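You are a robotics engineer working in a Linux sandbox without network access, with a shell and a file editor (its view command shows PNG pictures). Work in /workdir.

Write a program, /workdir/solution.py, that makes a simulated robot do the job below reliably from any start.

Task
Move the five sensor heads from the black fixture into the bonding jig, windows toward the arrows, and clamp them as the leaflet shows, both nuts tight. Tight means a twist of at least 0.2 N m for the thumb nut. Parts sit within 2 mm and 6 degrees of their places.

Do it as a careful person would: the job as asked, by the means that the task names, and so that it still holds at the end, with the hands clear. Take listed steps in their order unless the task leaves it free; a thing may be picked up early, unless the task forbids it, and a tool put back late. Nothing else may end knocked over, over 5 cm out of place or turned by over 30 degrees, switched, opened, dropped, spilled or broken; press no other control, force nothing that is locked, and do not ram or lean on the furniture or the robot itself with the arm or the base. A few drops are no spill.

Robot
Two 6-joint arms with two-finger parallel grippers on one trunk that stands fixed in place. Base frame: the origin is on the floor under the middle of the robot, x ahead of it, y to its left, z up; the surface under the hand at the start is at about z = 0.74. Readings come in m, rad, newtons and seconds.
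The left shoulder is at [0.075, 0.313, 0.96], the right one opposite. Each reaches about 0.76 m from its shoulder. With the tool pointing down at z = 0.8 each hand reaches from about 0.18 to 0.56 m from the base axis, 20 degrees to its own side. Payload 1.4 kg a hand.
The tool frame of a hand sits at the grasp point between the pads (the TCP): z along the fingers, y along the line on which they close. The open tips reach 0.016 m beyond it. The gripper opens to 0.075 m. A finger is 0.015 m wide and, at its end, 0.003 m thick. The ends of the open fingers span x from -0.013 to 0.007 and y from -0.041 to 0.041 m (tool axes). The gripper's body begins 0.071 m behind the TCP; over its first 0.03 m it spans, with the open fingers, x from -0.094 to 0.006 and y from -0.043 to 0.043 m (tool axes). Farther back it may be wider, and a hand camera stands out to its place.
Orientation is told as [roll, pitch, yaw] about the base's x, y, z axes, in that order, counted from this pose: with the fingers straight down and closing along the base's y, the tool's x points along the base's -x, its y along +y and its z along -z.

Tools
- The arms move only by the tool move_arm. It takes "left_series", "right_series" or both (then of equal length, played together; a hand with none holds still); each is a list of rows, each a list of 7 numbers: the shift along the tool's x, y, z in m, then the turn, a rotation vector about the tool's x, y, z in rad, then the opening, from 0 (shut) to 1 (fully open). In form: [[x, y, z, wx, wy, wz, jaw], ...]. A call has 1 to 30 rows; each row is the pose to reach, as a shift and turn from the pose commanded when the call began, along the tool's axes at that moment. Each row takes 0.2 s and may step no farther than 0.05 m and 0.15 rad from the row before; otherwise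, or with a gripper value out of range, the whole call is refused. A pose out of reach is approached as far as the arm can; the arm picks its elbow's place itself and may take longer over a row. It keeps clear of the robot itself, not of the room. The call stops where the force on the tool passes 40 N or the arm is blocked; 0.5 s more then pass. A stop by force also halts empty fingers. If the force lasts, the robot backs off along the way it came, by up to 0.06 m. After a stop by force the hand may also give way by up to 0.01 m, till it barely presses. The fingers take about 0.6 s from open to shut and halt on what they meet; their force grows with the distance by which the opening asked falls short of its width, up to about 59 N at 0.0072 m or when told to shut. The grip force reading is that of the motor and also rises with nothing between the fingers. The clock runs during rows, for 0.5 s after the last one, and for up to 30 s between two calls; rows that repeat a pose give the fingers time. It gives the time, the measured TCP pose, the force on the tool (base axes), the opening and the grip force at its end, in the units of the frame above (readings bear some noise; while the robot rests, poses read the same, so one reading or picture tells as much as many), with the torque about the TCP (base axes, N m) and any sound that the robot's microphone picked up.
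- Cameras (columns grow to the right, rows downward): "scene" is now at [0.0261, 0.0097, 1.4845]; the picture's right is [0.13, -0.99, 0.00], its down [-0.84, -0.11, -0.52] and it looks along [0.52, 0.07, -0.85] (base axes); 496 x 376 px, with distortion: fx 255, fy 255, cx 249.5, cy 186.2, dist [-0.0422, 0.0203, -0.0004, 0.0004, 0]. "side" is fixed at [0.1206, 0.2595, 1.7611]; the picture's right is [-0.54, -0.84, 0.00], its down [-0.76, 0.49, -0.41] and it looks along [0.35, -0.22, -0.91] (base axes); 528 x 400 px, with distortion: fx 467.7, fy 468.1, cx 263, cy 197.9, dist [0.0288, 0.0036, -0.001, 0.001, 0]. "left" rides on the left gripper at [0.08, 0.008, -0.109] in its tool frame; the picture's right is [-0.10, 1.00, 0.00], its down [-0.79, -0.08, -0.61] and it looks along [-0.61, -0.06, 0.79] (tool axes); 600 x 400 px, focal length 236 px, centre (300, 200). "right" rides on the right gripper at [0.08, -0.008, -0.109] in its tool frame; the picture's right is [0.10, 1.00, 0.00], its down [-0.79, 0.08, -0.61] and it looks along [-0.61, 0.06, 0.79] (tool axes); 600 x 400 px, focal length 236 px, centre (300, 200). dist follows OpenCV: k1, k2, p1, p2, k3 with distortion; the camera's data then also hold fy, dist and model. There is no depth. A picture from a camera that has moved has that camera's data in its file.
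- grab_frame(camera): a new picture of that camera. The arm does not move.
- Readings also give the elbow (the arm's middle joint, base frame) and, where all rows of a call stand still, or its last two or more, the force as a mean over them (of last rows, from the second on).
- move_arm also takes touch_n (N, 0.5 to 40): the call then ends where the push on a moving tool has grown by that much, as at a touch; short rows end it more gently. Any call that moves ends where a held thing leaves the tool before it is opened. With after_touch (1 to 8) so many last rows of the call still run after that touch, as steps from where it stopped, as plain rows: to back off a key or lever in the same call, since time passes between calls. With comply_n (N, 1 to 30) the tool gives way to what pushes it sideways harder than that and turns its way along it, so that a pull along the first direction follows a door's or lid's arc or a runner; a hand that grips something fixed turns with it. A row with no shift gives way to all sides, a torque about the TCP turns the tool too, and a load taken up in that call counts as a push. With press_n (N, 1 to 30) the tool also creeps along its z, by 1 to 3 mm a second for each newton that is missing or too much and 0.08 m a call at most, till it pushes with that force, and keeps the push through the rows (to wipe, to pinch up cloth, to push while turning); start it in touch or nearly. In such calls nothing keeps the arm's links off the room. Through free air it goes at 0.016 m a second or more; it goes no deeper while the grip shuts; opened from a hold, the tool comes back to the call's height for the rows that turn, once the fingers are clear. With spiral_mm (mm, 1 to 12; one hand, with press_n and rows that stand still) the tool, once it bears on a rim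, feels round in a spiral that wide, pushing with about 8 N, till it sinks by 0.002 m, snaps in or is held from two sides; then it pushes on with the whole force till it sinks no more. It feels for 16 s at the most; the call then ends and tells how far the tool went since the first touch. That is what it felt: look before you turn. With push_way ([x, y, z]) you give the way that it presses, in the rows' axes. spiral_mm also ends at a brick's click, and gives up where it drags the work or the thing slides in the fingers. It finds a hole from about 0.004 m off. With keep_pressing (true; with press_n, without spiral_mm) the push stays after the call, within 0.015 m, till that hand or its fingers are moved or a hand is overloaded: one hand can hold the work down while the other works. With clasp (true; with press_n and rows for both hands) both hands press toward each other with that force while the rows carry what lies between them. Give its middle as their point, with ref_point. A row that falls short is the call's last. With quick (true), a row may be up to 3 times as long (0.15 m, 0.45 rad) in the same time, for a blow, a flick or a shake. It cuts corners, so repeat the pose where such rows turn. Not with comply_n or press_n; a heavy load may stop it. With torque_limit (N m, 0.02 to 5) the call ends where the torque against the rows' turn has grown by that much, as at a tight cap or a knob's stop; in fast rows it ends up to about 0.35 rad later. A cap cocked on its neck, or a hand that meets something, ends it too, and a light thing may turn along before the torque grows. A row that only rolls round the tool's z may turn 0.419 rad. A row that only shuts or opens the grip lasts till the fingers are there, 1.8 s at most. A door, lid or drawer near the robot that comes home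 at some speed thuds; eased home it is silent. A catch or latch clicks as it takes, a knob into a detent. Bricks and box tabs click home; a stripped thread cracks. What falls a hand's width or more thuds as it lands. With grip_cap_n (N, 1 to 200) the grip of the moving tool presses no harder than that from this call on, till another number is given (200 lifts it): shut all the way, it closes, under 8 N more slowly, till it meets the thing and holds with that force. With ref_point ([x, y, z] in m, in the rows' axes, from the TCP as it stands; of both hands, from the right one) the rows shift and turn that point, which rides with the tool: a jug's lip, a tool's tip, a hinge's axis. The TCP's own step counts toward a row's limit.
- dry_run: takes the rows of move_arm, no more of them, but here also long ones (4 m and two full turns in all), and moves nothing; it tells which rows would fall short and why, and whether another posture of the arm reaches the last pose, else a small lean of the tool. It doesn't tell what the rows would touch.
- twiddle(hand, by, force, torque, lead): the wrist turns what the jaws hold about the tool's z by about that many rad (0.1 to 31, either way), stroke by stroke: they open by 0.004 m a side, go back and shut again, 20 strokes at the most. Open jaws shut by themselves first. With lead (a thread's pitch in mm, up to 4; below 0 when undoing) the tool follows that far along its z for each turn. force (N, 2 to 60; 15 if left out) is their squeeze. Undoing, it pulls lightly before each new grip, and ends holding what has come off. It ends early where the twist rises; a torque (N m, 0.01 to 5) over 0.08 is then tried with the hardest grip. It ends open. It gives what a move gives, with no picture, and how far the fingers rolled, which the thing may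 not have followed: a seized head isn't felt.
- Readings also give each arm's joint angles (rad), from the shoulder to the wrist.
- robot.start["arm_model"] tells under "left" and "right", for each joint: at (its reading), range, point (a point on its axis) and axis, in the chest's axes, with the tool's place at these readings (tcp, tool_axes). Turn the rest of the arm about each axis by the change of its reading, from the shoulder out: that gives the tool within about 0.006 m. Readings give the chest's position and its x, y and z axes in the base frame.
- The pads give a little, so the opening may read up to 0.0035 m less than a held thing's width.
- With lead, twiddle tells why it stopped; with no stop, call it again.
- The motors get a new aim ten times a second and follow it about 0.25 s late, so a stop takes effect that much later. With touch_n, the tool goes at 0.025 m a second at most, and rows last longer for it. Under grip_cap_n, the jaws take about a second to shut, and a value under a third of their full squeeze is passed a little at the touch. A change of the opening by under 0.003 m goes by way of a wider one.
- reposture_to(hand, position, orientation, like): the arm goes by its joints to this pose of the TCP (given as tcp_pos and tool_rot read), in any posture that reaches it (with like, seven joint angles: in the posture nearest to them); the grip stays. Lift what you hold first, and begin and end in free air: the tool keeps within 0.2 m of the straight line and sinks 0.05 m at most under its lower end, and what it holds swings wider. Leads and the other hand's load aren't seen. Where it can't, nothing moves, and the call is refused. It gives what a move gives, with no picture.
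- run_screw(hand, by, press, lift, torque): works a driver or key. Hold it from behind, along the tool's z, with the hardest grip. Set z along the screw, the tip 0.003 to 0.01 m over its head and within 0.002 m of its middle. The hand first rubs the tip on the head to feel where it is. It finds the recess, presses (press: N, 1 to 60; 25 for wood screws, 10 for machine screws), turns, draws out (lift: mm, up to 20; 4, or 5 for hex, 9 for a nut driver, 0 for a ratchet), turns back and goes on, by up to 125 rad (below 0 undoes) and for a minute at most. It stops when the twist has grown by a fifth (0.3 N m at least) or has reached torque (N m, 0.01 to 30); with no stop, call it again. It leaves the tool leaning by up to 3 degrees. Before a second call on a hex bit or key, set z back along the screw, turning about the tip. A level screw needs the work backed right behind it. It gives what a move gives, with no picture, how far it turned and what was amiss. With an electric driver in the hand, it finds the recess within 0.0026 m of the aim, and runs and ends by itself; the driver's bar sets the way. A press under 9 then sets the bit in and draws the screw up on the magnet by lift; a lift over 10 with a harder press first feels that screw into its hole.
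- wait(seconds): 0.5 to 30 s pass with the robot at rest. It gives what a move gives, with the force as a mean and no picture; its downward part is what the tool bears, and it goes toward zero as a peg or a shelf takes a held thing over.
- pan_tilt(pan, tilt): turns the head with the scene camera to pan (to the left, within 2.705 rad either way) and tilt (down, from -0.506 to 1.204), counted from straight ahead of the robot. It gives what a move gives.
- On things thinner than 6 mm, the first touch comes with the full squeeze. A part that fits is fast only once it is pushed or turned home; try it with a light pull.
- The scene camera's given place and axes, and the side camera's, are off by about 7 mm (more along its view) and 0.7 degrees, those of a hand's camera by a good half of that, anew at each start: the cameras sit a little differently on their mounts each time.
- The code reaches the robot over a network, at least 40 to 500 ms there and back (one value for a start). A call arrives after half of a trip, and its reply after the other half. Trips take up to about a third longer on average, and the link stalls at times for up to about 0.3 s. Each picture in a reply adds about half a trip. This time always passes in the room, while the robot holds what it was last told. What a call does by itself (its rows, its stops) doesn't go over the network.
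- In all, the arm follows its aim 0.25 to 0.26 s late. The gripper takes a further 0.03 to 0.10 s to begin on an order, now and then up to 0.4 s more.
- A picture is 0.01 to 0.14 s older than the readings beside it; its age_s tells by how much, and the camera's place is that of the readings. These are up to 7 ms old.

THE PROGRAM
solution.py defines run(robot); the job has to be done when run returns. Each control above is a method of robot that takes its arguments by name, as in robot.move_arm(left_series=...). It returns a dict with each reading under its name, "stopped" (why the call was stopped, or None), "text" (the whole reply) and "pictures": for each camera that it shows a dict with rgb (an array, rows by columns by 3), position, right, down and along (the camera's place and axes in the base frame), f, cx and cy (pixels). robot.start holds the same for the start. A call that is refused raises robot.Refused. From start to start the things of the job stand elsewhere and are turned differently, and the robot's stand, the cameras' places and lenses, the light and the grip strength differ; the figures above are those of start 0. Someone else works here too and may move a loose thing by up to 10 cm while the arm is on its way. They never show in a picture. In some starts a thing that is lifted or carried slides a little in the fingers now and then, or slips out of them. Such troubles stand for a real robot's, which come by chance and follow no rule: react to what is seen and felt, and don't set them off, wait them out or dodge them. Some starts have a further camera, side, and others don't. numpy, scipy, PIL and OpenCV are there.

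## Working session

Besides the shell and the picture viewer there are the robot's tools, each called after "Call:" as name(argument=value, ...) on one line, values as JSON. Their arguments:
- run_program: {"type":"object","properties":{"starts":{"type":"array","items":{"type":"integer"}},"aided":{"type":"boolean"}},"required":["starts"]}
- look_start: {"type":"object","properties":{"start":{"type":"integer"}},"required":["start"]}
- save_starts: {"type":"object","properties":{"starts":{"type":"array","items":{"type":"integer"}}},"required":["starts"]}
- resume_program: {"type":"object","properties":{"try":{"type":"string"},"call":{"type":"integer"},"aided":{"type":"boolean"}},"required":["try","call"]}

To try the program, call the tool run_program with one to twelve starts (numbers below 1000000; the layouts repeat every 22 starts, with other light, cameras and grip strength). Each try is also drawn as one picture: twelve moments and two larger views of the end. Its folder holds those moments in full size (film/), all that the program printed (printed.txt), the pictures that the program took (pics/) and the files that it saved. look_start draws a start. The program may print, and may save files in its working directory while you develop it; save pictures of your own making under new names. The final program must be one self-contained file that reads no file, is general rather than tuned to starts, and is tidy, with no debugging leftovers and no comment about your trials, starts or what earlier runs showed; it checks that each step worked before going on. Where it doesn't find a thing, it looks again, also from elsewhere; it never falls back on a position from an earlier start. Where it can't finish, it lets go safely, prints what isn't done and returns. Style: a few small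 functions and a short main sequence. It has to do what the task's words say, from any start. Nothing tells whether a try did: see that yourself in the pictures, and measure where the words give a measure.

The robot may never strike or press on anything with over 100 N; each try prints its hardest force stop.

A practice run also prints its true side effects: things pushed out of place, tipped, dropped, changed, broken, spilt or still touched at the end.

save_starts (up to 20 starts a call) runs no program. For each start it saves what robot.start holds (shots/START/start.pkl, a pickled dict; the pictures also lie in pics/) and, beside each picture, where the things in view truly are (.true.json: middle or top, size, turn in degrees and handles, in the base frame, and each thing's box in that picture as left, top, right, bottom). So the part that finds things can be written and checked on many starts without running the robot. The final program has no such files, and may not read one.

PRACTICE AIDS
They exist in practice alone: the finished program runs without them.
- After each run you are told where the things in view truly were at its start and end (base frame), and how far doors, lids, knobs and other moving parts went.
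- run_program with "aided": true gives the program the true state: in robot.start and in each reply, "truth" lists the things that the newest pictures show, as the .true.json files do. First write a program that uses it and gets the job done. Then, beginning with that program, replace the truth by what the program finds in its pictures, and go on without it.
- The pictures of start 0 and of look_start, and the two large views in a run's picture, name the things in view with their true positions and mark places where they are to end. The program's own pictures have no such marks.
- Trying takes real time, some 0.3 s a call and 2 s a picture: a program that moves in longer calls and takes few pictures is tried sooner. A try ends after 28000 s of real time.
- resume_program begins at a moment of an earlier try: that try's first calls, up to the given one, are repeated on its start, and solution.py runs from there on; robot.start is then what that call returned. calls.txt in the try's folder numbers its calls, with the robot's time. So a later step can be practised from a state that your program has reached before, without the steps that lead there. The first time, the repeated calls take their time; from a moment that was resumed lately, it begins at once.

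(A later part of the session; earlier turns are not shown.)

Call:
run_program(starts=[0,1,5,15], aided=true)

```text
start 0: the program ran to its end; ended at 875 s after 470 calls; force stops 0; side effects: bond head is still touched; picture: runs/026_start0/film.png
truly, at the start (base frame, m): sensor head middle [0.52, 0.363, 0.779], turned -90.0 degrees; pressure pad middle [0.369, -0.23, 0.745], turned -71.0 degrees; sensor head middle [0.52, 0.324, 0.779], turned -90.0 degrees; pressure pad middle [0.394, -0.082, 0.745], turned 91.0 degrees; sensor head middle [0.52, 0.285, 0.779], turned -90.0 degrees; pressure pad middle [0.405, 0.021, 0.745], turned -106.0 degrees; sensor head middle [0.52, 0.246, 0.779], turned -90.0 degrees; pressure pad middle [0.658, -0.19, 0.745], turned 4.0 degrees; sensor head middle [0.52, 0.207, 0.779], turned -90.0 degrees; pressure pad middle [0.402, -0.14, 0.745], turned -145.0 degrees; clamp bar middle [0.625, 0.264, 0.745], turned 75.0 degrees; thumb nut middle [0.638, 0.033, 0.747], turned 29.0 degrees; thumb nut middle [0.406, -0.027, 0.747], turned -137.0 degrees; kitting tray middle [0.505, -0.305, 0.744], turned -90.0 degrees
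truly, at the end (base frame, m): sensor head middle [0.52, 0.363, 0.779], turned -90.0 degrees; pressure pad middle [0.369, -0.23, 0.745], turned -71.0 degrees; sensor head middle [0.498, 0.005, 0.771], turned 1.0 degrees; pressure pad middle [0.394, -0.082, 0.745], turned 91.0 degrees; sensor head middle [0.5, 0.0, 0.761], turned 0.0 degrees; pressure pad middle [0.405, 0.021, 0.745], turned -106.0 degrees; sensor head middle [0.5, -0.036, 0.761], turned 1.0 degrees; pressure pad middle [0.658, -0.19, 0.745], turned 4.0 degrees; sensor head middle [0.5, -0.072, 0.761], turned 0.0 degrees; pressure pad middle [0.402, -0.14, 0.745], turned -145.0 degrees; clamp bar middle [0.625, 0.264, 0.745], turned 75.0 degrees; thumb nut middle [0.638, 0.033, 0.747], turned 29.0 degrees; thumb nut middle [0.406, -0.027, 0.747], turned -137.0 degrees; leaflet middle [0.802, -0.044, 0.873], turned -87.0 degrees; kitting tray middle [0.505, -0.305, 0.744], turned -90.0 degrees
TROUBLE 154 the sensor head does not go into its seat
MISPLACED 297 sensor head [-8.16  2.02  4.89]
TROUBLE 320 the left arm stopped: stopped in row 5 (left hand): the held thing left the tool; the comm
TROUBLE 349 the sensor head does not come to rest on its seat
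TROUBLE 380 the sensor head does not come to rest on its seat
TROUBLE 411 the sensor head does not come to rest on its seat
TROUBLE 439 the sensor head does not come to rest on its seat
TROUBLE 470 the sensor head does not come to rest on its seat
Traceback (most recent call last):
  File "solution.py", line 1294, in run
    try: _run(Spy(robot))
         ~~~~^^^^^^^^^^^^
  File "solution.py", line 1251, in run
    persist(bench, load, kind, seat)
    ~~~~~~~^^^^^^^^^^^^^^^^^^^^^^^^^
  File "solution.py", line 1236, in persist
    step(bench, *args)
    ~~~~^^^^^^^^^^^^^^
  File "solution.py", line 1219, in load
    insert(bench, move.arm, flat(*.7 * sum(below, np.zeros(2)), 0) @ move.target)
    ~~~~~~^^^^^^^^^^^^^^^^^^^^^^^^^^^^^^^^^^^^^^^^^^^^^^^^^^^^^^^^^^^^^^^^^^^^^^^
  File "solution.py", line 1079, in insert
    gauge(bench, arm, entry)
    ~~~~~^^^^^^^^^^^^^^^^^^^
  File "solution.py", line 1069, in gauge
    raise Trouble(f"the {arm.held.kind.name} does not come to rest on its seat")
<run_path>.Trouble: the sensor head does not come to rest on its seat

start 1: the program ran to its end; ended at 303 s after 155 calls; force stops 0; side effects: none; picture: runs/026_start1/film.png
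truly, at the start (base frame, m): sensor head middle [0.57, 0.363, 0.779], turned -90.0 degrees; pressure pad middle [0.44, 0.002, 0.745], turned -19.0 degrees; sensor head middle [0.57, 0.324, 0.779], turned -90.0 degrees; pressure pad middle [0.704, -0.029, 0.745], turned -81.0 degrees; sensor head middle [0.57, 0.285, 0.779], turned -90.0 degrees; pressure pad middle [0.461, -0.247, 0.745], turned 63.0 degrees; sensor head middle [0.57, 0.246, 0.779], turned -90.0 degrees; pressure pad middle [0.545, -0.223, 0.749], turned 83.0 degrees; sensor head middle [0.57, 0.207, 0.779], turned -90.0 degrees; pressure pad middle [0.56, -0.366, 0.749], turned -46.0 degrees; clamp bar middle [0.648, 0.038, 0.745], turned -85.0 degrees; thumb nut middle [0.661, -0.126, 0.747], turned 128.0 degrees; thumb nut middle [0.384, -0.114, 0.747], turned -159.0 degrees; kitting tray middle [0.575, -0.321, 0.744], turned -92.0 degrees
truly, at the end (base frame, m): sensor head middle [0.57, 0.363, 0.779], turned -90.0 degrees; pressure pad middle [0.44, 0.002, 0.745], turned -19.0 degrees; sensor head middle [0.57, 0.324, 0.779], turned -90.0 degrees; pressure pad middle [0.706, 0.023, 0.745], turned -87.0 degrees; sensor head middle [0.57, 0.285, 0.779], turned -90.0 degrees; pressure pad middle [0.461, -0.247, 0.745], turned 63.0 degrees; sensor head middle [0.57, 0.246, 0.779], turned -90.0 degrees; pressure pad middle [0.545, -0.223, 0.749], turned 83.0 degrees; sensor head middle [0.57, 0.207, 0.779], turned -90.0 degrees; pressure pad middle [0.56, -0.366, 0.749], turned -46.0 degrees; clamp bar middle [0.648, 0.038, 0.745], turned -85.0 degrees; thumb nut middle [0.661, -0.126, 0.747], turned 128.0 degrees; thumb nut middle [0.384, -0.114, 0.747], turned -159.0 degrees; leaflet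 middle [0.842, -0.055, 0.873], turned -93.0 degrees; kitting tray middle [0.575, -0.321, 0.744], turned -92.0 degrees
TROUBLE 49 the fingers did not shut on the pressure pad
TROUBLE 60 the pressure pad is not where it was
TROUBLE 82 the fingers did not shut on the pressure pad
TROUBLE 108 the pressure pad is not where it was
TROUBLE 132 the pressure pad is not where it was
TROUBLE 155 the pressure pad is not where it was
):
  File "solution.py", line 1294, in run
    try: _run(Spy(robot))
         ~~~~^^^^^^^^^^^^
  File "solution.py", line 1249, in run
    persist(bench, bring_forward)
    ~~~~~~~^^^^^^^^^^^^^^^^^^^^^^
  File "solution.py", line 1236, in persist
    step(bench, *args)
    ~~~~^^^^^^^^^^^^^^
  File "solution.py", line 1187, in bring_forward
    pick(bench, thing, now)
    ~~~~^^^^^^^^^^^^^^^^^^^
  File "solution.py", line 1016, in pick
    come_beside(bench, arm, thing, grip)
    ~~~~~~~~~~~^^^^^^^^^^^^^^^^^^^^^^^^^
  File "solution.py", line 1002, in come_beside
    goal = line_up(arm, aim, spread(np.array([1.2, 1, 1.2]), np.array([3, 4, 2.5])))
  File "solution.py", line 975, in line_up
    goal, about = aim()
                  ~~~^^
  File "solution.py", line 993, in aim
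    raise Trouble(f"the {kind.name} is not where it was")
<run_path>.Trouble: the pressure pad is not where it was

start 5: the program crashed; ended at 795 s after 529 calls; force stops 0; side effects: bond head is still touched; bond head does not stay where it was left; bond head does not stay where it was left; picture: runs/026_start5/film.png
truly, at the start (base frame, m): sensor head middle [0.52, 0.413, 0.779], turned -90.0 degrees; pressure pad middle [0.59, -0.431, 0.745], turned 108.0 degrees; sensor head middle [0.52, 0.374, 0.779], turned -90.0 degrees; pressure pad middle [0.404, 0.148, 0.745], turned 165.0 degrees; sensor head middle [0.52, 0.335, 0.779], turned -90.0 degrees; pressure pad middle [0.276, -0.274, 0.745], turned -132.0 degrees; sensor head middle [0.52, 0.296, 0.779], turned -90.0 degrees; pressure pad middle [0.385, -0.034, 0.745], turned -1.0 degrees; sensor head middle [0.52, 0.257, 0.779], turned -90.0 degrees; pressure pad middle [0.357, -0.348, 0.745], turned 132.0 degrees; clamp bar middle [0.623, 0.184, 0.745], turned -64.0 degrees; thumb nut middle [0.636, -0.109, 0.747], turned 93.0 degrees; thumb nut middle [0.564, -0.213, 0.751], turned -51.0 degrees; kitting tray middle [0.505, -0.255, 0.744], turned -90.0 degrees
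truly, at the end (base frame, m): sensor head middle [0.52, 0.413, 0.779], turned -90.0 degrees; pressure pad middle [0.59, -0.431, 0.745], turned 108.0 degrees; sensor head middle [0.52, 0.374, 0.779], turned -90.0 degrees; pressure pad middle [0.404, 0.148, 0.745], turned 165.0 degrees; sensor head middle [0.502, 0.017, 0.772], turned 0.0 degrees; pressure pad middle [0.276, -0.274, 0.745], turned -132.0 degrees; sensor head middle [0.499, 0.014, 0.762], turned 2.0 degrees; pressure pad middle [0.385, -0.034, 0.745], turned -1.0 degrees; sensor head middle [0.5, -0.022, 0.761], turned 0.0 degrees; pressure pad middle [0.357, -0.348, 0.745], turned 132.0 degrees; clamp bar middle [0.623, 0.184, 0.745], turned -64.0 degrees; thumb nut middle [0.636, -0.109, 0.747], turned 93.0 degrees; thumb nut middle [0.564, -0.213, 0.751], turned -51.0 degrees; kitting tray middle [0.505, -0.255, 0.744], turned -90.0 degrees; leaflet middle [0.805, -0.009, 0.873], turned -88.0 degrees
TROUBLE 57 the fingers did not shut on the sensor head
TROUBLE 149 the sensor head does not come to rest on its seat
MISPLACED 346 sensor head [-1.72 -1.53 -4.64]
TROUBLE 373 the sensor head does not come to rest on its seat
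TROUBLE 407 the sensor head does not come to rest on its seat
TROUBLE 438 the sensor head does not come to rest on its seat
TROUBLE 472 the sensor head does not come to rest on its seat
TROUBLE 501 the sensor head does not come to rest on its seat
TROUBLE 529 the sensor head does not come to rest on its seat
Traceback (most recent call last):
  File "solution.py", line 1294, in run
    try: _run(Spy(robot))
         ~~~~^^^^^^^^^^^^
  File "solution.py", line 1251, in run
    persist(bench, load, kind, seat)
    ~~~~~~~^^^^^^^^^^^^^^^^^^^^^^^^^
  File "solution.py", line 1236, in persist
    step(bench, *args)
    ~~~~^^^^^^^^^^^^^^
  File "solution.py", line 1219, in load
    insert(bench, move.arm, flat(*.7 * sum(below, np.zeros(2)), 0) @ move.target)
    ~~~~~~^^^^^^^^^^^^^^^^^^^^^^^^^^^^^^^^^^^^^^^^^^^^^^^^^^^^^^^^^^^^^^^^^^^^^^^
  File "solution.py", line 1079, in insert
    gauge(bench, arm, entry)
    ~~~~~^^^^^^^^^^^^^^^^^^^
  File "solution.py", line 1069, in gauge
    raise Trouble(f"the {arm.held.kind.name} does not come to rest on its seat")
<run_path>.Trouble: the sensor head does not come to rest on its seat

Traceback (most recent call last):
  File "solution.py", line 1296, in run
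    finally: pickle.dump(LOG,open('log.pkl','wb'))
             ~~~~~~~~~~~^^^^^^^^^^^^^^^^^^^^^^^^^^
_pickle.PicklingError: Can't pickle <class '<run_path>.Trouble'>: import of module '<run_path>' failed

start 15: the program ran to its end; ended at 1930 s after 1375 calls; force stops 0; side effects: none; picture: runs/026_start15/film.png
truly, at the start (base frame, m): sensor head middle [0.57, 0.413, 0.779], turned -90.0 degrees; pressure pad middle [0.44, -0.444, 0.745], turned 139.0 degrees; sensor head middle [0.57, 0.374, 0.779], turned -90.0 degrees; pressure pad middle [0.549, -0.364, 0.749], turned 7.0 degrees; sensor head middle [0.57, 0.335, 0.779], turned -90.0 degrees; pressure pad middle [0.416, -0.26, 0.745], turned 54.0 degrees; sensor head middle [0.57, 0.296, 0.779], turned -90.0 degrees; pressure pad middle [0.402, -0.117, 0.745], turned 119.0 degrees; sensor head middle [0.57, 0.257, 0.779], turned -90.0 degrees; pressure pad middle [0.413, -0.01, 0.745], turned -166.0 degrees; clamp bar middle [0.428, 0.233, 0.745], turned 55.0 degrees; thumb nut middle [0.658, 0.014, 0.747], turned 16.0 degrees; thumb nut middle [0.707, -0.264, 0.747], turned 114.0 degrees; kitting tray middle [0.555, -0.255, 0.744], turned -90.0 degrees
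truly, at the end (base frame, m): sensor head middle [0.55, 0.122, 0.761], turned 0.0 degrees; pressure pad middle [0.55, 0.122, 0.767], turned -180.0 degrees; sensor head middle [0.55, 0.086, 0.761], turned 0.0 degrees; pressure pad middle [0.55, 0.086, 0.767], turned 0.0 degrees; sensor head middle [0.55, 0.05, 0.761], turned 0.0 degrees; pressure pad middle [0.55, 0.051, 0.767], turned 0.0 degrees; sensor head middle [0.55, 0.014, 0.761], turned 0.0 degrees; pressure pad middle [0.55, 0.015, 0.767], turned -180.0 degrees; sensor head middle [0.55, -0.022, 0.761], turned 0.0 degrees; pressure pad middle [0.55, -0.022, 0.767], turned 180.0 degrees; clamp bar middle [0.55, 0.051, 0.779], turned -90.0 degrees; thumb nut middle [0.658, 0.014, 0.747], turned 16.0 degrees; thumb nut middle [0.707, -0.264, 0.747], turned 114.0 degrees; leaflet middle [0.836, -0.003, 0.873], turned -87.0 degrees; kitting tray middle [0.555, -0.255, 0.744], turned -90.0 degrees
TROUBLE 108 the left hand does not come to its aim
TROUBLE 187 the right hand does not come to its aim
TROUBLE 308 the right hand does not come to its aim
TROUBLE 442 the sensor head does not go into its seat
TROUBLE 608 the fingers do not come down beside the sensor head
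TROUBLE 1055 the right hand does not come to its aim
TROUBLE 1285 the thumb nut is not where it was
TROUBLE 1304 the thumb nut is not where it was
TROUBLE 1324 the thumb nut is not where it was
TROUBLE 1338 the thumb nut is not where it was
TROUBLE 1358 the thumb nut is not where it was
TROUBLE 1375 the thumb nut is not where it was
Traceback (most recent call last):
  File "solution.py", line 1294, in run
    try: _run(Spy(robot))
         ~~~~^^^^^^^^^^^^
  File "solution.py", line 1251, in run
    persist(bench, load, kind, seat)
    ~~~~~~~^^^^^^^^^^^^^^^^^^^^^^^^^
  File "solution.py", line 1236, in persist
    step(bench, *args)
    ~~~~^^^^^^^^^^^^^^
  File "solution.py", line 1214, in load
    pick(bench, thing, move)
    ~~~~^^^^^^^^^^^^^^^^^^^^
  File "solution.py", line 1016, in pick
    come_beside(bench, arm, thing, grip)
    ~~~~~~~~~~~^^^^^^^^^^^^^^^^^^^^^^^^^
  File "solution.py", line 1004, in come_beside
    high = -aim()[0][2, 3] + arm.tool[2, 3]
            ~~~^^
  File "solution.py", line 993, in aim
    raise Trouble(f"the {kind.name} is not where it was")
<run_path>.Trouble: the thumb nut is not where it was
```

```bash
cd /workdir && ls && wc -l src/*.py && cat mk.py && cat src/harness.py 2>/dev/null || cat harness.py
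```

```text
an.py
cal1.py
cal2.py
cal3.py
dv.py
harness.py
lg.py
lib0.py
lp.py
lq.py
mk.py
mont.py
p1.py
p2.py
p3.py
pics
probes_b1.py
probes_fetch.py
probes_n1.py
probes_n2.py
probes_n3.py
probes_n4.py
probes_p4.py
probes_p5.py
probes_p6.py
probes_p7.py
probes_p8.py
probes_p9.py
probes_setup.py
runs
shots
solution.py
src
stack.py
start0
tmp
trk.py
vis0.py
   66 src/a_geom.py
  232 src/b_vision.py
  247 src/c_arm.py
   44 src/d_cal.py
  128 src/e_survey.py
  113 src/f_plan.py
   65 src/g_bench.py
  258 src/h_handle.py
   87 src/i_main.py
 1240 total
import sys,glob
body=''.join(open(f).read().rstrip('\n')+'\n\n\n' for f in sorted(glob.glob('/workdir/src/*.py'))).rstrip('\n')+'\n'
for f in sys.argv[1:]:
    if ':' in f: a,b=f.split(':'); body+=f'\nRESUME=({a!r},{b})\n'
    else: body+='\n\n'+open(f).read()
open('/workdir/solution.py','w').write(body); compile(body,'s','exec'); print(len(body.splitlines()),'lines')
# ======== development harness
import pickle, time as _time, traceback
np.set_printoptions(precision=2, suppress=True, linewidth=200)
LOG=[]
RESUME=globals().get('RESUME')
def note(tag,**k): LOG.append(dict(tag=tag,n=Spy.n,**k))
def tw(T): return twist(T)/spread(1,1)
class _P(pickle.Pickler):
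    def persistent_id(s,o):
        if isinstance(o,Kind): return 'kind:'+o.name
        if isinstance(o,Spy): return 'robot:'
        if isinstance(o,type) and globals().get(o.__name__) is o and o.__name__ not in ('Rotation','ConvexHull'): return 'class:'+o.__name__
def mark(*state):
    with open(f'state_{Spy.n}.pkl','wb') as f: _P(f).dump(state)
def restore(robot):
    class U(pickle.Unpickler):
        def persistent_load(s,p):
            a,b=p.split(':')
            return robot if a=='robot' else globals()[b] if a=='class' else {k.name:k for k in (HEAD,PAD,BAR,NUT)}[b]
    Spy.n=RESUME[1]
    return U(open(f'/workdir/runs/{RESUME[0]}/state_{RESUME[1]}.pkl','rb')).load()
class Spy:
    n=0
    def __init__(s,r): s.r=r; s.start=r.start; s.Refused=r.Refused; s.last=r.start; s.truth=r.start.get('truth'); LOG.append(dict(tag='start',n=0,r=r.start))
    def __getattr__(s,name):
        def f(**k):
            r=getattr(s.r,name)(**k); Spy.n+=1
            if 'time' in r: s.last=r
            if r.get('truth'): s.truth=r['truth']
            keep={a:b for a,b in r.items()}
            if r.get('pictures'): keep['pictures']={c:{**p,'rgb':cv2.imencode('.png',p['rgb'])[1]} for c,p in r['pictures'].items()}
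            LOG.append(dict(tag='call',n=Spy.n,name=name,args=k,r=keep))
            return r
        return f
_run=run
def run(robot):
    try: _run(Spy(robot))
    except Exception: print(traceback.format_exc()[-900:])
    finally: pickle.dump(LOG,open('log.pkl','wb'))
```

```bash
cd /workdir && cat src/a_geom.py src/b_vision.py
```

```text
"""Loads five sensor heads into the bonding jig and clamps them: heads, pads, bar, thumb nuts.

All places are told in the jig's frame: the origin is the middle of its plate's top, the arrows
point along -x, z is up. Poses are 4 x 4 matrices; units are m, rad, N and s.
"""
import itertools

import cv2
import numpy as np
from numpy.linalg import inv, norm
from scipy.spatial import ConvexHull
from scipy.spatial.transform import Rotation

MM, DEG = 1e-3, np.pi / 180
EX, EY, EZ = np.eye(3)
TABLE = -12 * MM


class Trouble(Exception):
    """A step did not work."""


# ---------------------------------------------------------------- geometry

def pose(shift=(0, 0, 0), turn=(0, 0, 0)):
    T = np.eye(4)
    T[:3, :3], T[:3, 3] = cv2.Rodrigues(np.array(turn, float))[0], shift
    return T


def twist(T):
    """The shift and rotation vector of a pose."""
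    return np.r_[T[:3, 3], Rotation.from_matrix(T[:3, :3]).as_rotvec()]


def apply(T, points):
    return np.asarray(points) @ T[:3, :3].T + T[:3, 3]


def carried(T):
    """Turns a small motion of a frame into that of a frame that rides on it at T."""
    R = T[:3, :3].T
    return np.block([[R, R @ np.cross(np.eye(3), T[:3, 3]).T], [0 * R, R]])


def flat(x, y, z, yaw=0.0):
    return pose((x, y, z), yaw * EZ)


def heading(T):
    return np.arctan2(T[1, 0], T[0, 0])


def wrapped(angle, period=2 * np.pi):
    return (angle + period / 2) % period - period / 2


def downward(yaw, lean=0.0, roll=0.0):
    """A tool that points down, leant away from its camera and rolled sideways."""
    return pose(turn=yaw * EZ) @ pose(turn=roll * EX) @ pose(turn=(np.pi - lean) * EY)


def spread(shift, turn):
    """Six tolerances from mm and degrees, each given for all axes or for x, y, z."""
    return np.r_[np.ones(3) * shift * MM, np.ones(3) * turn * DEG]

def block(length, width, low, high):
    """The corners of an upright box about the z axis."""
    return np.array(list(itertools.product((-length / 2, length / 2), (-width / 2, width / 2), (low, high))))


def solid(points):
    """The bounding planes of the convex body around some points."""
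    return np.unique(ConvexHull(points).equations.round(7), axis=0)


def outside(planes, points):
    return (points @ planes[:, :3].T + planes[:, 3]).max(-1)


def hidden(planes, eye, points, margin):
    """Which points a body, grown by margin, hides from the eye."""
    a = planes[:, :3] @ eye + planes[:, 3] - margin
    b = points @ planes[:, :3].T + planes[:, 3] - margin
    t = a / np.where(a == b, 1e-12, a - b)
    return np.where(a >= b, t, 0).max(1).clip(0) < np.where(a < b, t, 1).min(1).clip(None, 1)


# ---------------------------------------------------------------- what the things look like

BLUER, GREENER, BRIGHTER, ANY = np.array([-1., 0, 1]), np.array([-.5, 1, -.5]), np.ones(3) / 3, np.zeros(3)
EDGE, OUTLINE, CREASE = (0, 1, 1), (0, 1, 0), (0, 0, 1)


def line(a, b, faces, tint, shown, step):
    """Samples along an edge (in mm): place, direction, the normals of its two faces, the change of
    colour on its way out, and whether it shows when none, one or both of the faces do."""
    a, b = np.array(a, float), np.array(b, float)
    n = max(1, int(norm(b - a) / step))
    return [np.r_[(a + (b - a) * (k + .5) / n) * MM, (b - a) / norm(b - a), *faces, tint, shown] for k in range(n)]


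def prism(corners, top, bottom=None, tint=ANY, shown=EDGE, step=2.0):
    """The edges of an upright prism on a counter-clockwise polygon; without bottom, of its top alone."""
    ring = np.array(corners, float)
    sides = np.roll(ring, -1, 0) - ring
    normals = np.c_[sides[:, 1], -sides[:, 0], 0 * ring[:, 0]] / norm(sides, axis=1)[:, None]
    rows = []
    for a, b, n, before in zip(ring, ring + sides, normals, np.roll(normals, 1, 0)):
        rows += line([*a, top], [*b, top], (EZ, n), tint, shown, step)
        if bottom is not None:
            rows += line([*a, bottom], [*b, bottom], (-EZ, n), tint, shown, step)
            rows += line([*a, bottom], [*a, top], (before, n), tint, OUTLINE, step)
    return rows


def oblong(length, width, x=0.0, y=0.0):
    return [(x + i * length / 2, y + j * width / 2) for i, j in ((-1, -1), (1, -1), (1, 1), (-1, 1))]


def circle(radius, x=0.0, y=0.0, n=24):
    a = np.arange(n) * 2 * np.pi / n
    return np.c_[x + radius * np.cos(a), y + radius * np.sin(a)]


POCKETS = np.arange(-2, 3) * 36.0
STUDS = np.array([-108.0, 108.0])


def jig_edges():
    rows = prism(oblong(95, 269), -.6, tint=BLUER, shown=OUTLINE, step=6)
    rows += prism(oblong(35.7, 183.6), 3.5, step=6) + prism(oblong(8, 110, -40.85), 0, step=7)
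    for y in POCKETS:
        rows += prism([(-31.7, y), (-21.4, y - 5.7), (-21.4, y + 5.7)], 0, tint=-BLUER, step=3)
        for rim in oblong(27.2, 19.3, 0, y), oblong(23.2, 15.2, 0, y)[::-1]:
            rows += prism(rim, 5.85, tint=-BRIGHTER, shown=CREASE, step=6)
    for y in STUDS:
        rows += prism(circle(5.9, 0, y), 21.6, shown=CREASE) + prism(circle(2.07, 0, y, 8), 43, shown=OUTLINE)
        rows += [row for row in prism(circle(2.97, 0, y), 40, 26) if row[5] > .9]
    for x, y in oblong(75.9, 250):
        rows += prism(circle(1.85, x, y, 8), 4, tint=BRIGHTER)
    return np.array(rows)


def shaped(corners, top, bottom, tint, step=1.5):
    """The edges of a prism whose outline shows a change of tint and whose creases show any change."""
    return prism(corners, top, bottom, tint, OUTLINE, step) + prism(corners, top, None, ANY, CREASE, step)


class Kind:
    """A sort of thing: its size in mm, its edges, the turns that leave it alike, how high it is gripped."""

    def __init__(self, name, size, edges, turns, entry, grip_height=3, squeeze=4.5):
        self.name, self.size, self.edges = name, np.array(size) * MM, np.array(edges)
        self.turns, self.grip_height = np.arange(turns) * 2 * np.pi / turns, grip_height * MM
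        self.headings = np.arange(-4, 5, 2) * DEG if size[0] > 100 else np.arange(0, 360 / turns, 15) * DEG
        self.entry, self.squeeze, self.corners = entry * MM, squeeze * MM, block(*self.size[:2], 0, self.size[2])

    def alike(self, T):
        return [T @ pose(turn=turn * EZ) for turn in self.turns]


JIG_EDGES = jig_edges()
JIG_BLOCKS = [block(96, 270, -12, 0) * MM, block(36, 184, 0, 4) * MM,
              *((block(w, w, 0, top) + (0, y, 0)) * MM for y in STUDS for w, top in ((12, 22), (6, 43)))]
FIXTURE_EDGES = np.array(prism(oblong(70, 200), 22, -12, BRIGHTER, OUTLINE, 4))
FIXTURE_BLOCKS = [block(70, 200, -12, 22) * MM, block(40, 230, -12, 0) * MM]
HEAD = Kind("sensor head", (21, 13, 10), prism(oblong(21.1, 13.05), 10, shown=OUTLINE, step=1.5) +
            prism(oblong(8.5, 7.9, -3.97), 10.4, tint=BRIGHTER, step=1) +
            prism(oblong(6.2, 5.4, 5.7, -2.6), 10, tint=BRIGHTER, step=1.3), 1, 2, 4.5)
PAD = Kind("pressure pad", (26, 18, 11), shaped(oblong(25.94, 17.98), 10.8, .2, BLUER), 2, 4)
BAR = Kind("clamp bar", (240, 18, 11), shaped(oblong(240.1, 18), 10.73, .45, -GREENER, 3) +
           [row for x in STUDS for row in prism(circle(3.45, x, 0, 16), 10.73, tint=BRIGHTER)], 2, 22.2, 3, 9)
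NUT = Kind("thumb nut", (24.6, 24.6, 14), shaped(circle(12.32, n=40), 13.8, 4.2, BLUER) +
           prism(circle(3.2, n=12), 13.8, tint=BRIGHTER), 24, 5, 4, 6)


# ---------------------------------------------------------------- pictures

class Picture:
    """A camera's picture, with the camera's pose and the bodies that stand in its view."""

    def __init__(self, data, camera, screens=()):
        self.rgb = data["rgb"].astype(np.float32)
        self.camera, self.screens = camera, list(screens)
        self.focal = np.array([data["f"], data.get("fy", data["f"])])
        self.centre = np.array([data["cx"], data["cy"]])
        self.lens = data.get("dist", np.zeros(5))

    def project(self, points):
        """The pixels of points, and which of them lie in the picture."""
        c = apply(inv(self.camera), points)
        x, y = np.moveaxis(c[..., :2] / np.maximum(c[..., 2:], 1e-3), -1, 0).clip(-2, 2)
        k1, k2, p1, p2, k3 = self.lens
        r = x * x + y * y
        g = 1 + r * (k1 + r * (k2 + r * k3))
        px = np.stack([x * g + 2 * p1 * x * y + p2 * (r + 2 * x * x),
                       y * g + 2 * p2 * x * y + p1 * (r + 2 * y * y)], -1) * self.focal + self.centre
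        return px, (px > 3).all(-1) & (px < np.array(self.rgb.shape[1::-1]) - 4).all(-1)

    def ground(self, px, height):
        """The point at some height that a pixel shows."""
        ray = self.camera[:3, :3] @ np.r_[(px - self.centre) / self.focal, 1]
        return self.camera[:3, 3] + ray * (height - self.camera[2, 3]) / min(ray[2], -1e-3)

    def colours(self, px):
        px = px.astype(np.float32)
        return cv2.remap(self.rgb, px[..., 0], px[..., 1], cv2.INTER_CUBIC).clip(0, 255)

    def showing(self, edges, T, margin):
        """The edge samples of a thing at T that the camera can see."""
        eye, points = self.camera[:3, 3], apply(T, edges[:, :3])
        back = apply(inv(T), eye) - edges[:, :3]
        faces = ((back * edges[:, 6:9]).sum(1) > 0).astype(int) + ((back * edges[:, 9:12]).sum(1) > 0)
        keep = (edges[np.arange(len(edges)), 15 + faces] > 0) & self.project(points)[1]
        for planes in self.screens:
            keep &= ~hidden(planes, eye, points, margin)
        return edges[keep]

    def normals(self, edges, T):
        """The pixels of edge samples, and the way out across the edge at each."""
        px, ahead, out = (self.project(apply(T, edges[:, :3] + 1e-4 * d))[0]
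                          for d in (0, edges[:, 3:6], edges[:, 9:12]))
        normal = (ahead - px)[:, ::-1] * (1, -1) / (norm(ahead - px, axis=1)[:, None] + 1e-12)
        return px, normal * np.where((normal * (out - px)).sum(1) < 0, -1, 1)[:, None]

    def find_edges(self, edges, T, reach):
        """For each sample: its normal in the picture, the nearest fitting edge along it, and if there is one."""
        px, normal = self.normals(edges, T)
        along, s = normal[:, ::-1] * (1, -1), np.arange(-reach - 1, reach + 1.1, .5)
        grid = px[:, None] + s[:, None] * normal[:, None]
        profile = np.mean([self.colours(grid + k * along[:, None]) for k in (-1, 0, 1)], 0)
        rise = norm(profile[:, 2:] - profile[:, :-2], axis=2)
        shade = np.log(profile + 12)
        tinted = ((shade[:, 2:] - shade[:, :-2]) * edges[:, None, 12:15]).sum(2) > .025
        tinted |= ~edges[:, 12:15].any(1)[:, None]
        a, b, c = rise[:, :-2], rise[:, 1:-1], rise[:, 2:]
        score = np.sqrt(b) * ((b >= a) & (b > c) & (b > 6) & tinted[:, 1:-1]) * np.exp(-(s[2:-2] / reach) ** 2)
        offset = s[2:-2] + .25 * (a - c) / np.minimum(a - 2 * b + c, -1e-6)
        found = px + offset[np.arange(len(px)), score.argmax(1)][:, None] * normal
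        return normal, found, score.max(1) > 0

    def fit(self, edges, guess, doubt, reaches=(6, 3, 2, 1.5), about=np.eye(4), margin=MM):
        """The pose at which a thing's edges match the picture, and which samples do. The guess is
        good to within doubt, which is told for a frame that rides on the thing at about."""
        T, trust = guess, carried(about).T @ np.diag(doubt ** -2) @ carried(about)
        for reach in reaches:
            seen = self.showing(edges, T, margin)
            if len(seen) < 10:
                return guess, np.zeros(1, bool)
            normal, found, good = self.find_edges(seen, T, reach)
            if reach > 4:
                good &= seen[:, 12:15].any(1) & (seen[:, 16] > 0)
            for _ in range(4):
                miss = ((self.project(apply(T, seen[:, :3]))[0] - found) * normal).sum(1)
                M = inv(self.camera) @ T
                c = apply(M, seen[:, :3])
                g = np.c_[normal, -(normal * c[:, :2]).sum(1) / c[:, 2]] @ M[:3, :3] * self.focal[0] / c[:, 2:]
                J, scale = np.c_[g, np.cross(seen[:, :3], g)], reach / 3
                w = good / (scale * (1 + (miss / scale) ** 2)) ** 2
                step = np.linalg.solve(J.T @ (J * w[:, None]) + trust, J.T @ (w * miss) + trust @ twist(inv(guess) @ T))
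                T = T @ pose(-step[:3], -step[3:])
        return T, good & (np.abs(miss) < .7)

    def search(self, edges, guesses, span):
        """Slides each guess over the picture, up to span m, to where its edges meet the strongest ones."""
        shade = cv2.GaussianBlur(np.sqrt(self.rgb), (0, 0), .7)
        dx, dy = (cv2.Sobel(shade, cv2.CV_32F, *order) / 8 for order in ((1, 0), (0, 1)))
        r = 1 + int(span * self.focal[0] / norm(guesses[0][:3, 3] - self.camera[:3, 3]))
        maps, found = {}, []
        for T in guesses:
            seen = self.showing(edges, T, 0)
            if len(seen) < 10:
                continue
            px, normal = self.normals(seen, T)
            score = np.zeros((2 * r + 1, 2 * r + 1), np.float32)
            for (u, v), k, tint in zip(px.round().astype(int), np.arctan2(*normal.T[::-1]) * 8 / np.pi, seen[:, 12:15]):
                key = (round(k) % 16, *tint)
                if key not in maps:
                    a = key[0] * np.pi / 8
                    across, along = dx * np.cos(a) + dy * np.sin(a), dy * np.cos(a) - dx * np.sin(a)
                    rise = norm(across, axis=2) * (across @ tint >= 0) - norm(along, axis=2)
                    maps[key] = np.pad(cv2.dilate(rise.clip(0, .5).astype(np.float32), None), r)
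                score += maps[key][v:v + 2 * r + 1, u:u + 2 * r + 1]
            score = cv2.GaussianBlur(score, (0, 0), .8)
            shift = np.array(np.unravel_index(score.argmax(), score.shape))[::-1] - r
            middle = apply(T, seen[:, :3]).mean(0)
            moved = self.ground(self.project(middle)[0] + shift, middle[2]) - middle
            found.append((score.max() / len(seen), pose(moved) @ T))
        return [T for _, T in sorted(found, key=lambda item: -item[0])]

    def find(self, kind, guesses, span, doubt, about=np.eye(4)):
        """The pose of a part that lies within span of one of some guesses, and the share of its edges that fit."""
        starts = self.search(kind.edges, guesses, span)[:4]
        if kind is BAR:
            starts = [T @ pose(((inv(T) @ guesses[0])[0, 3] + x) * EX) for T in starts[:1] for x in np.arange(-span, span, .002)]
        fits = [self.fit(kind.edges, T, doubt, (3, 2, 1.5, 1.5), about) for T in starts]
        return max(((T, matched.mean()) for T, matched in fits), key=lambda fit: fit[1], default=(guesses[0], 0))
```

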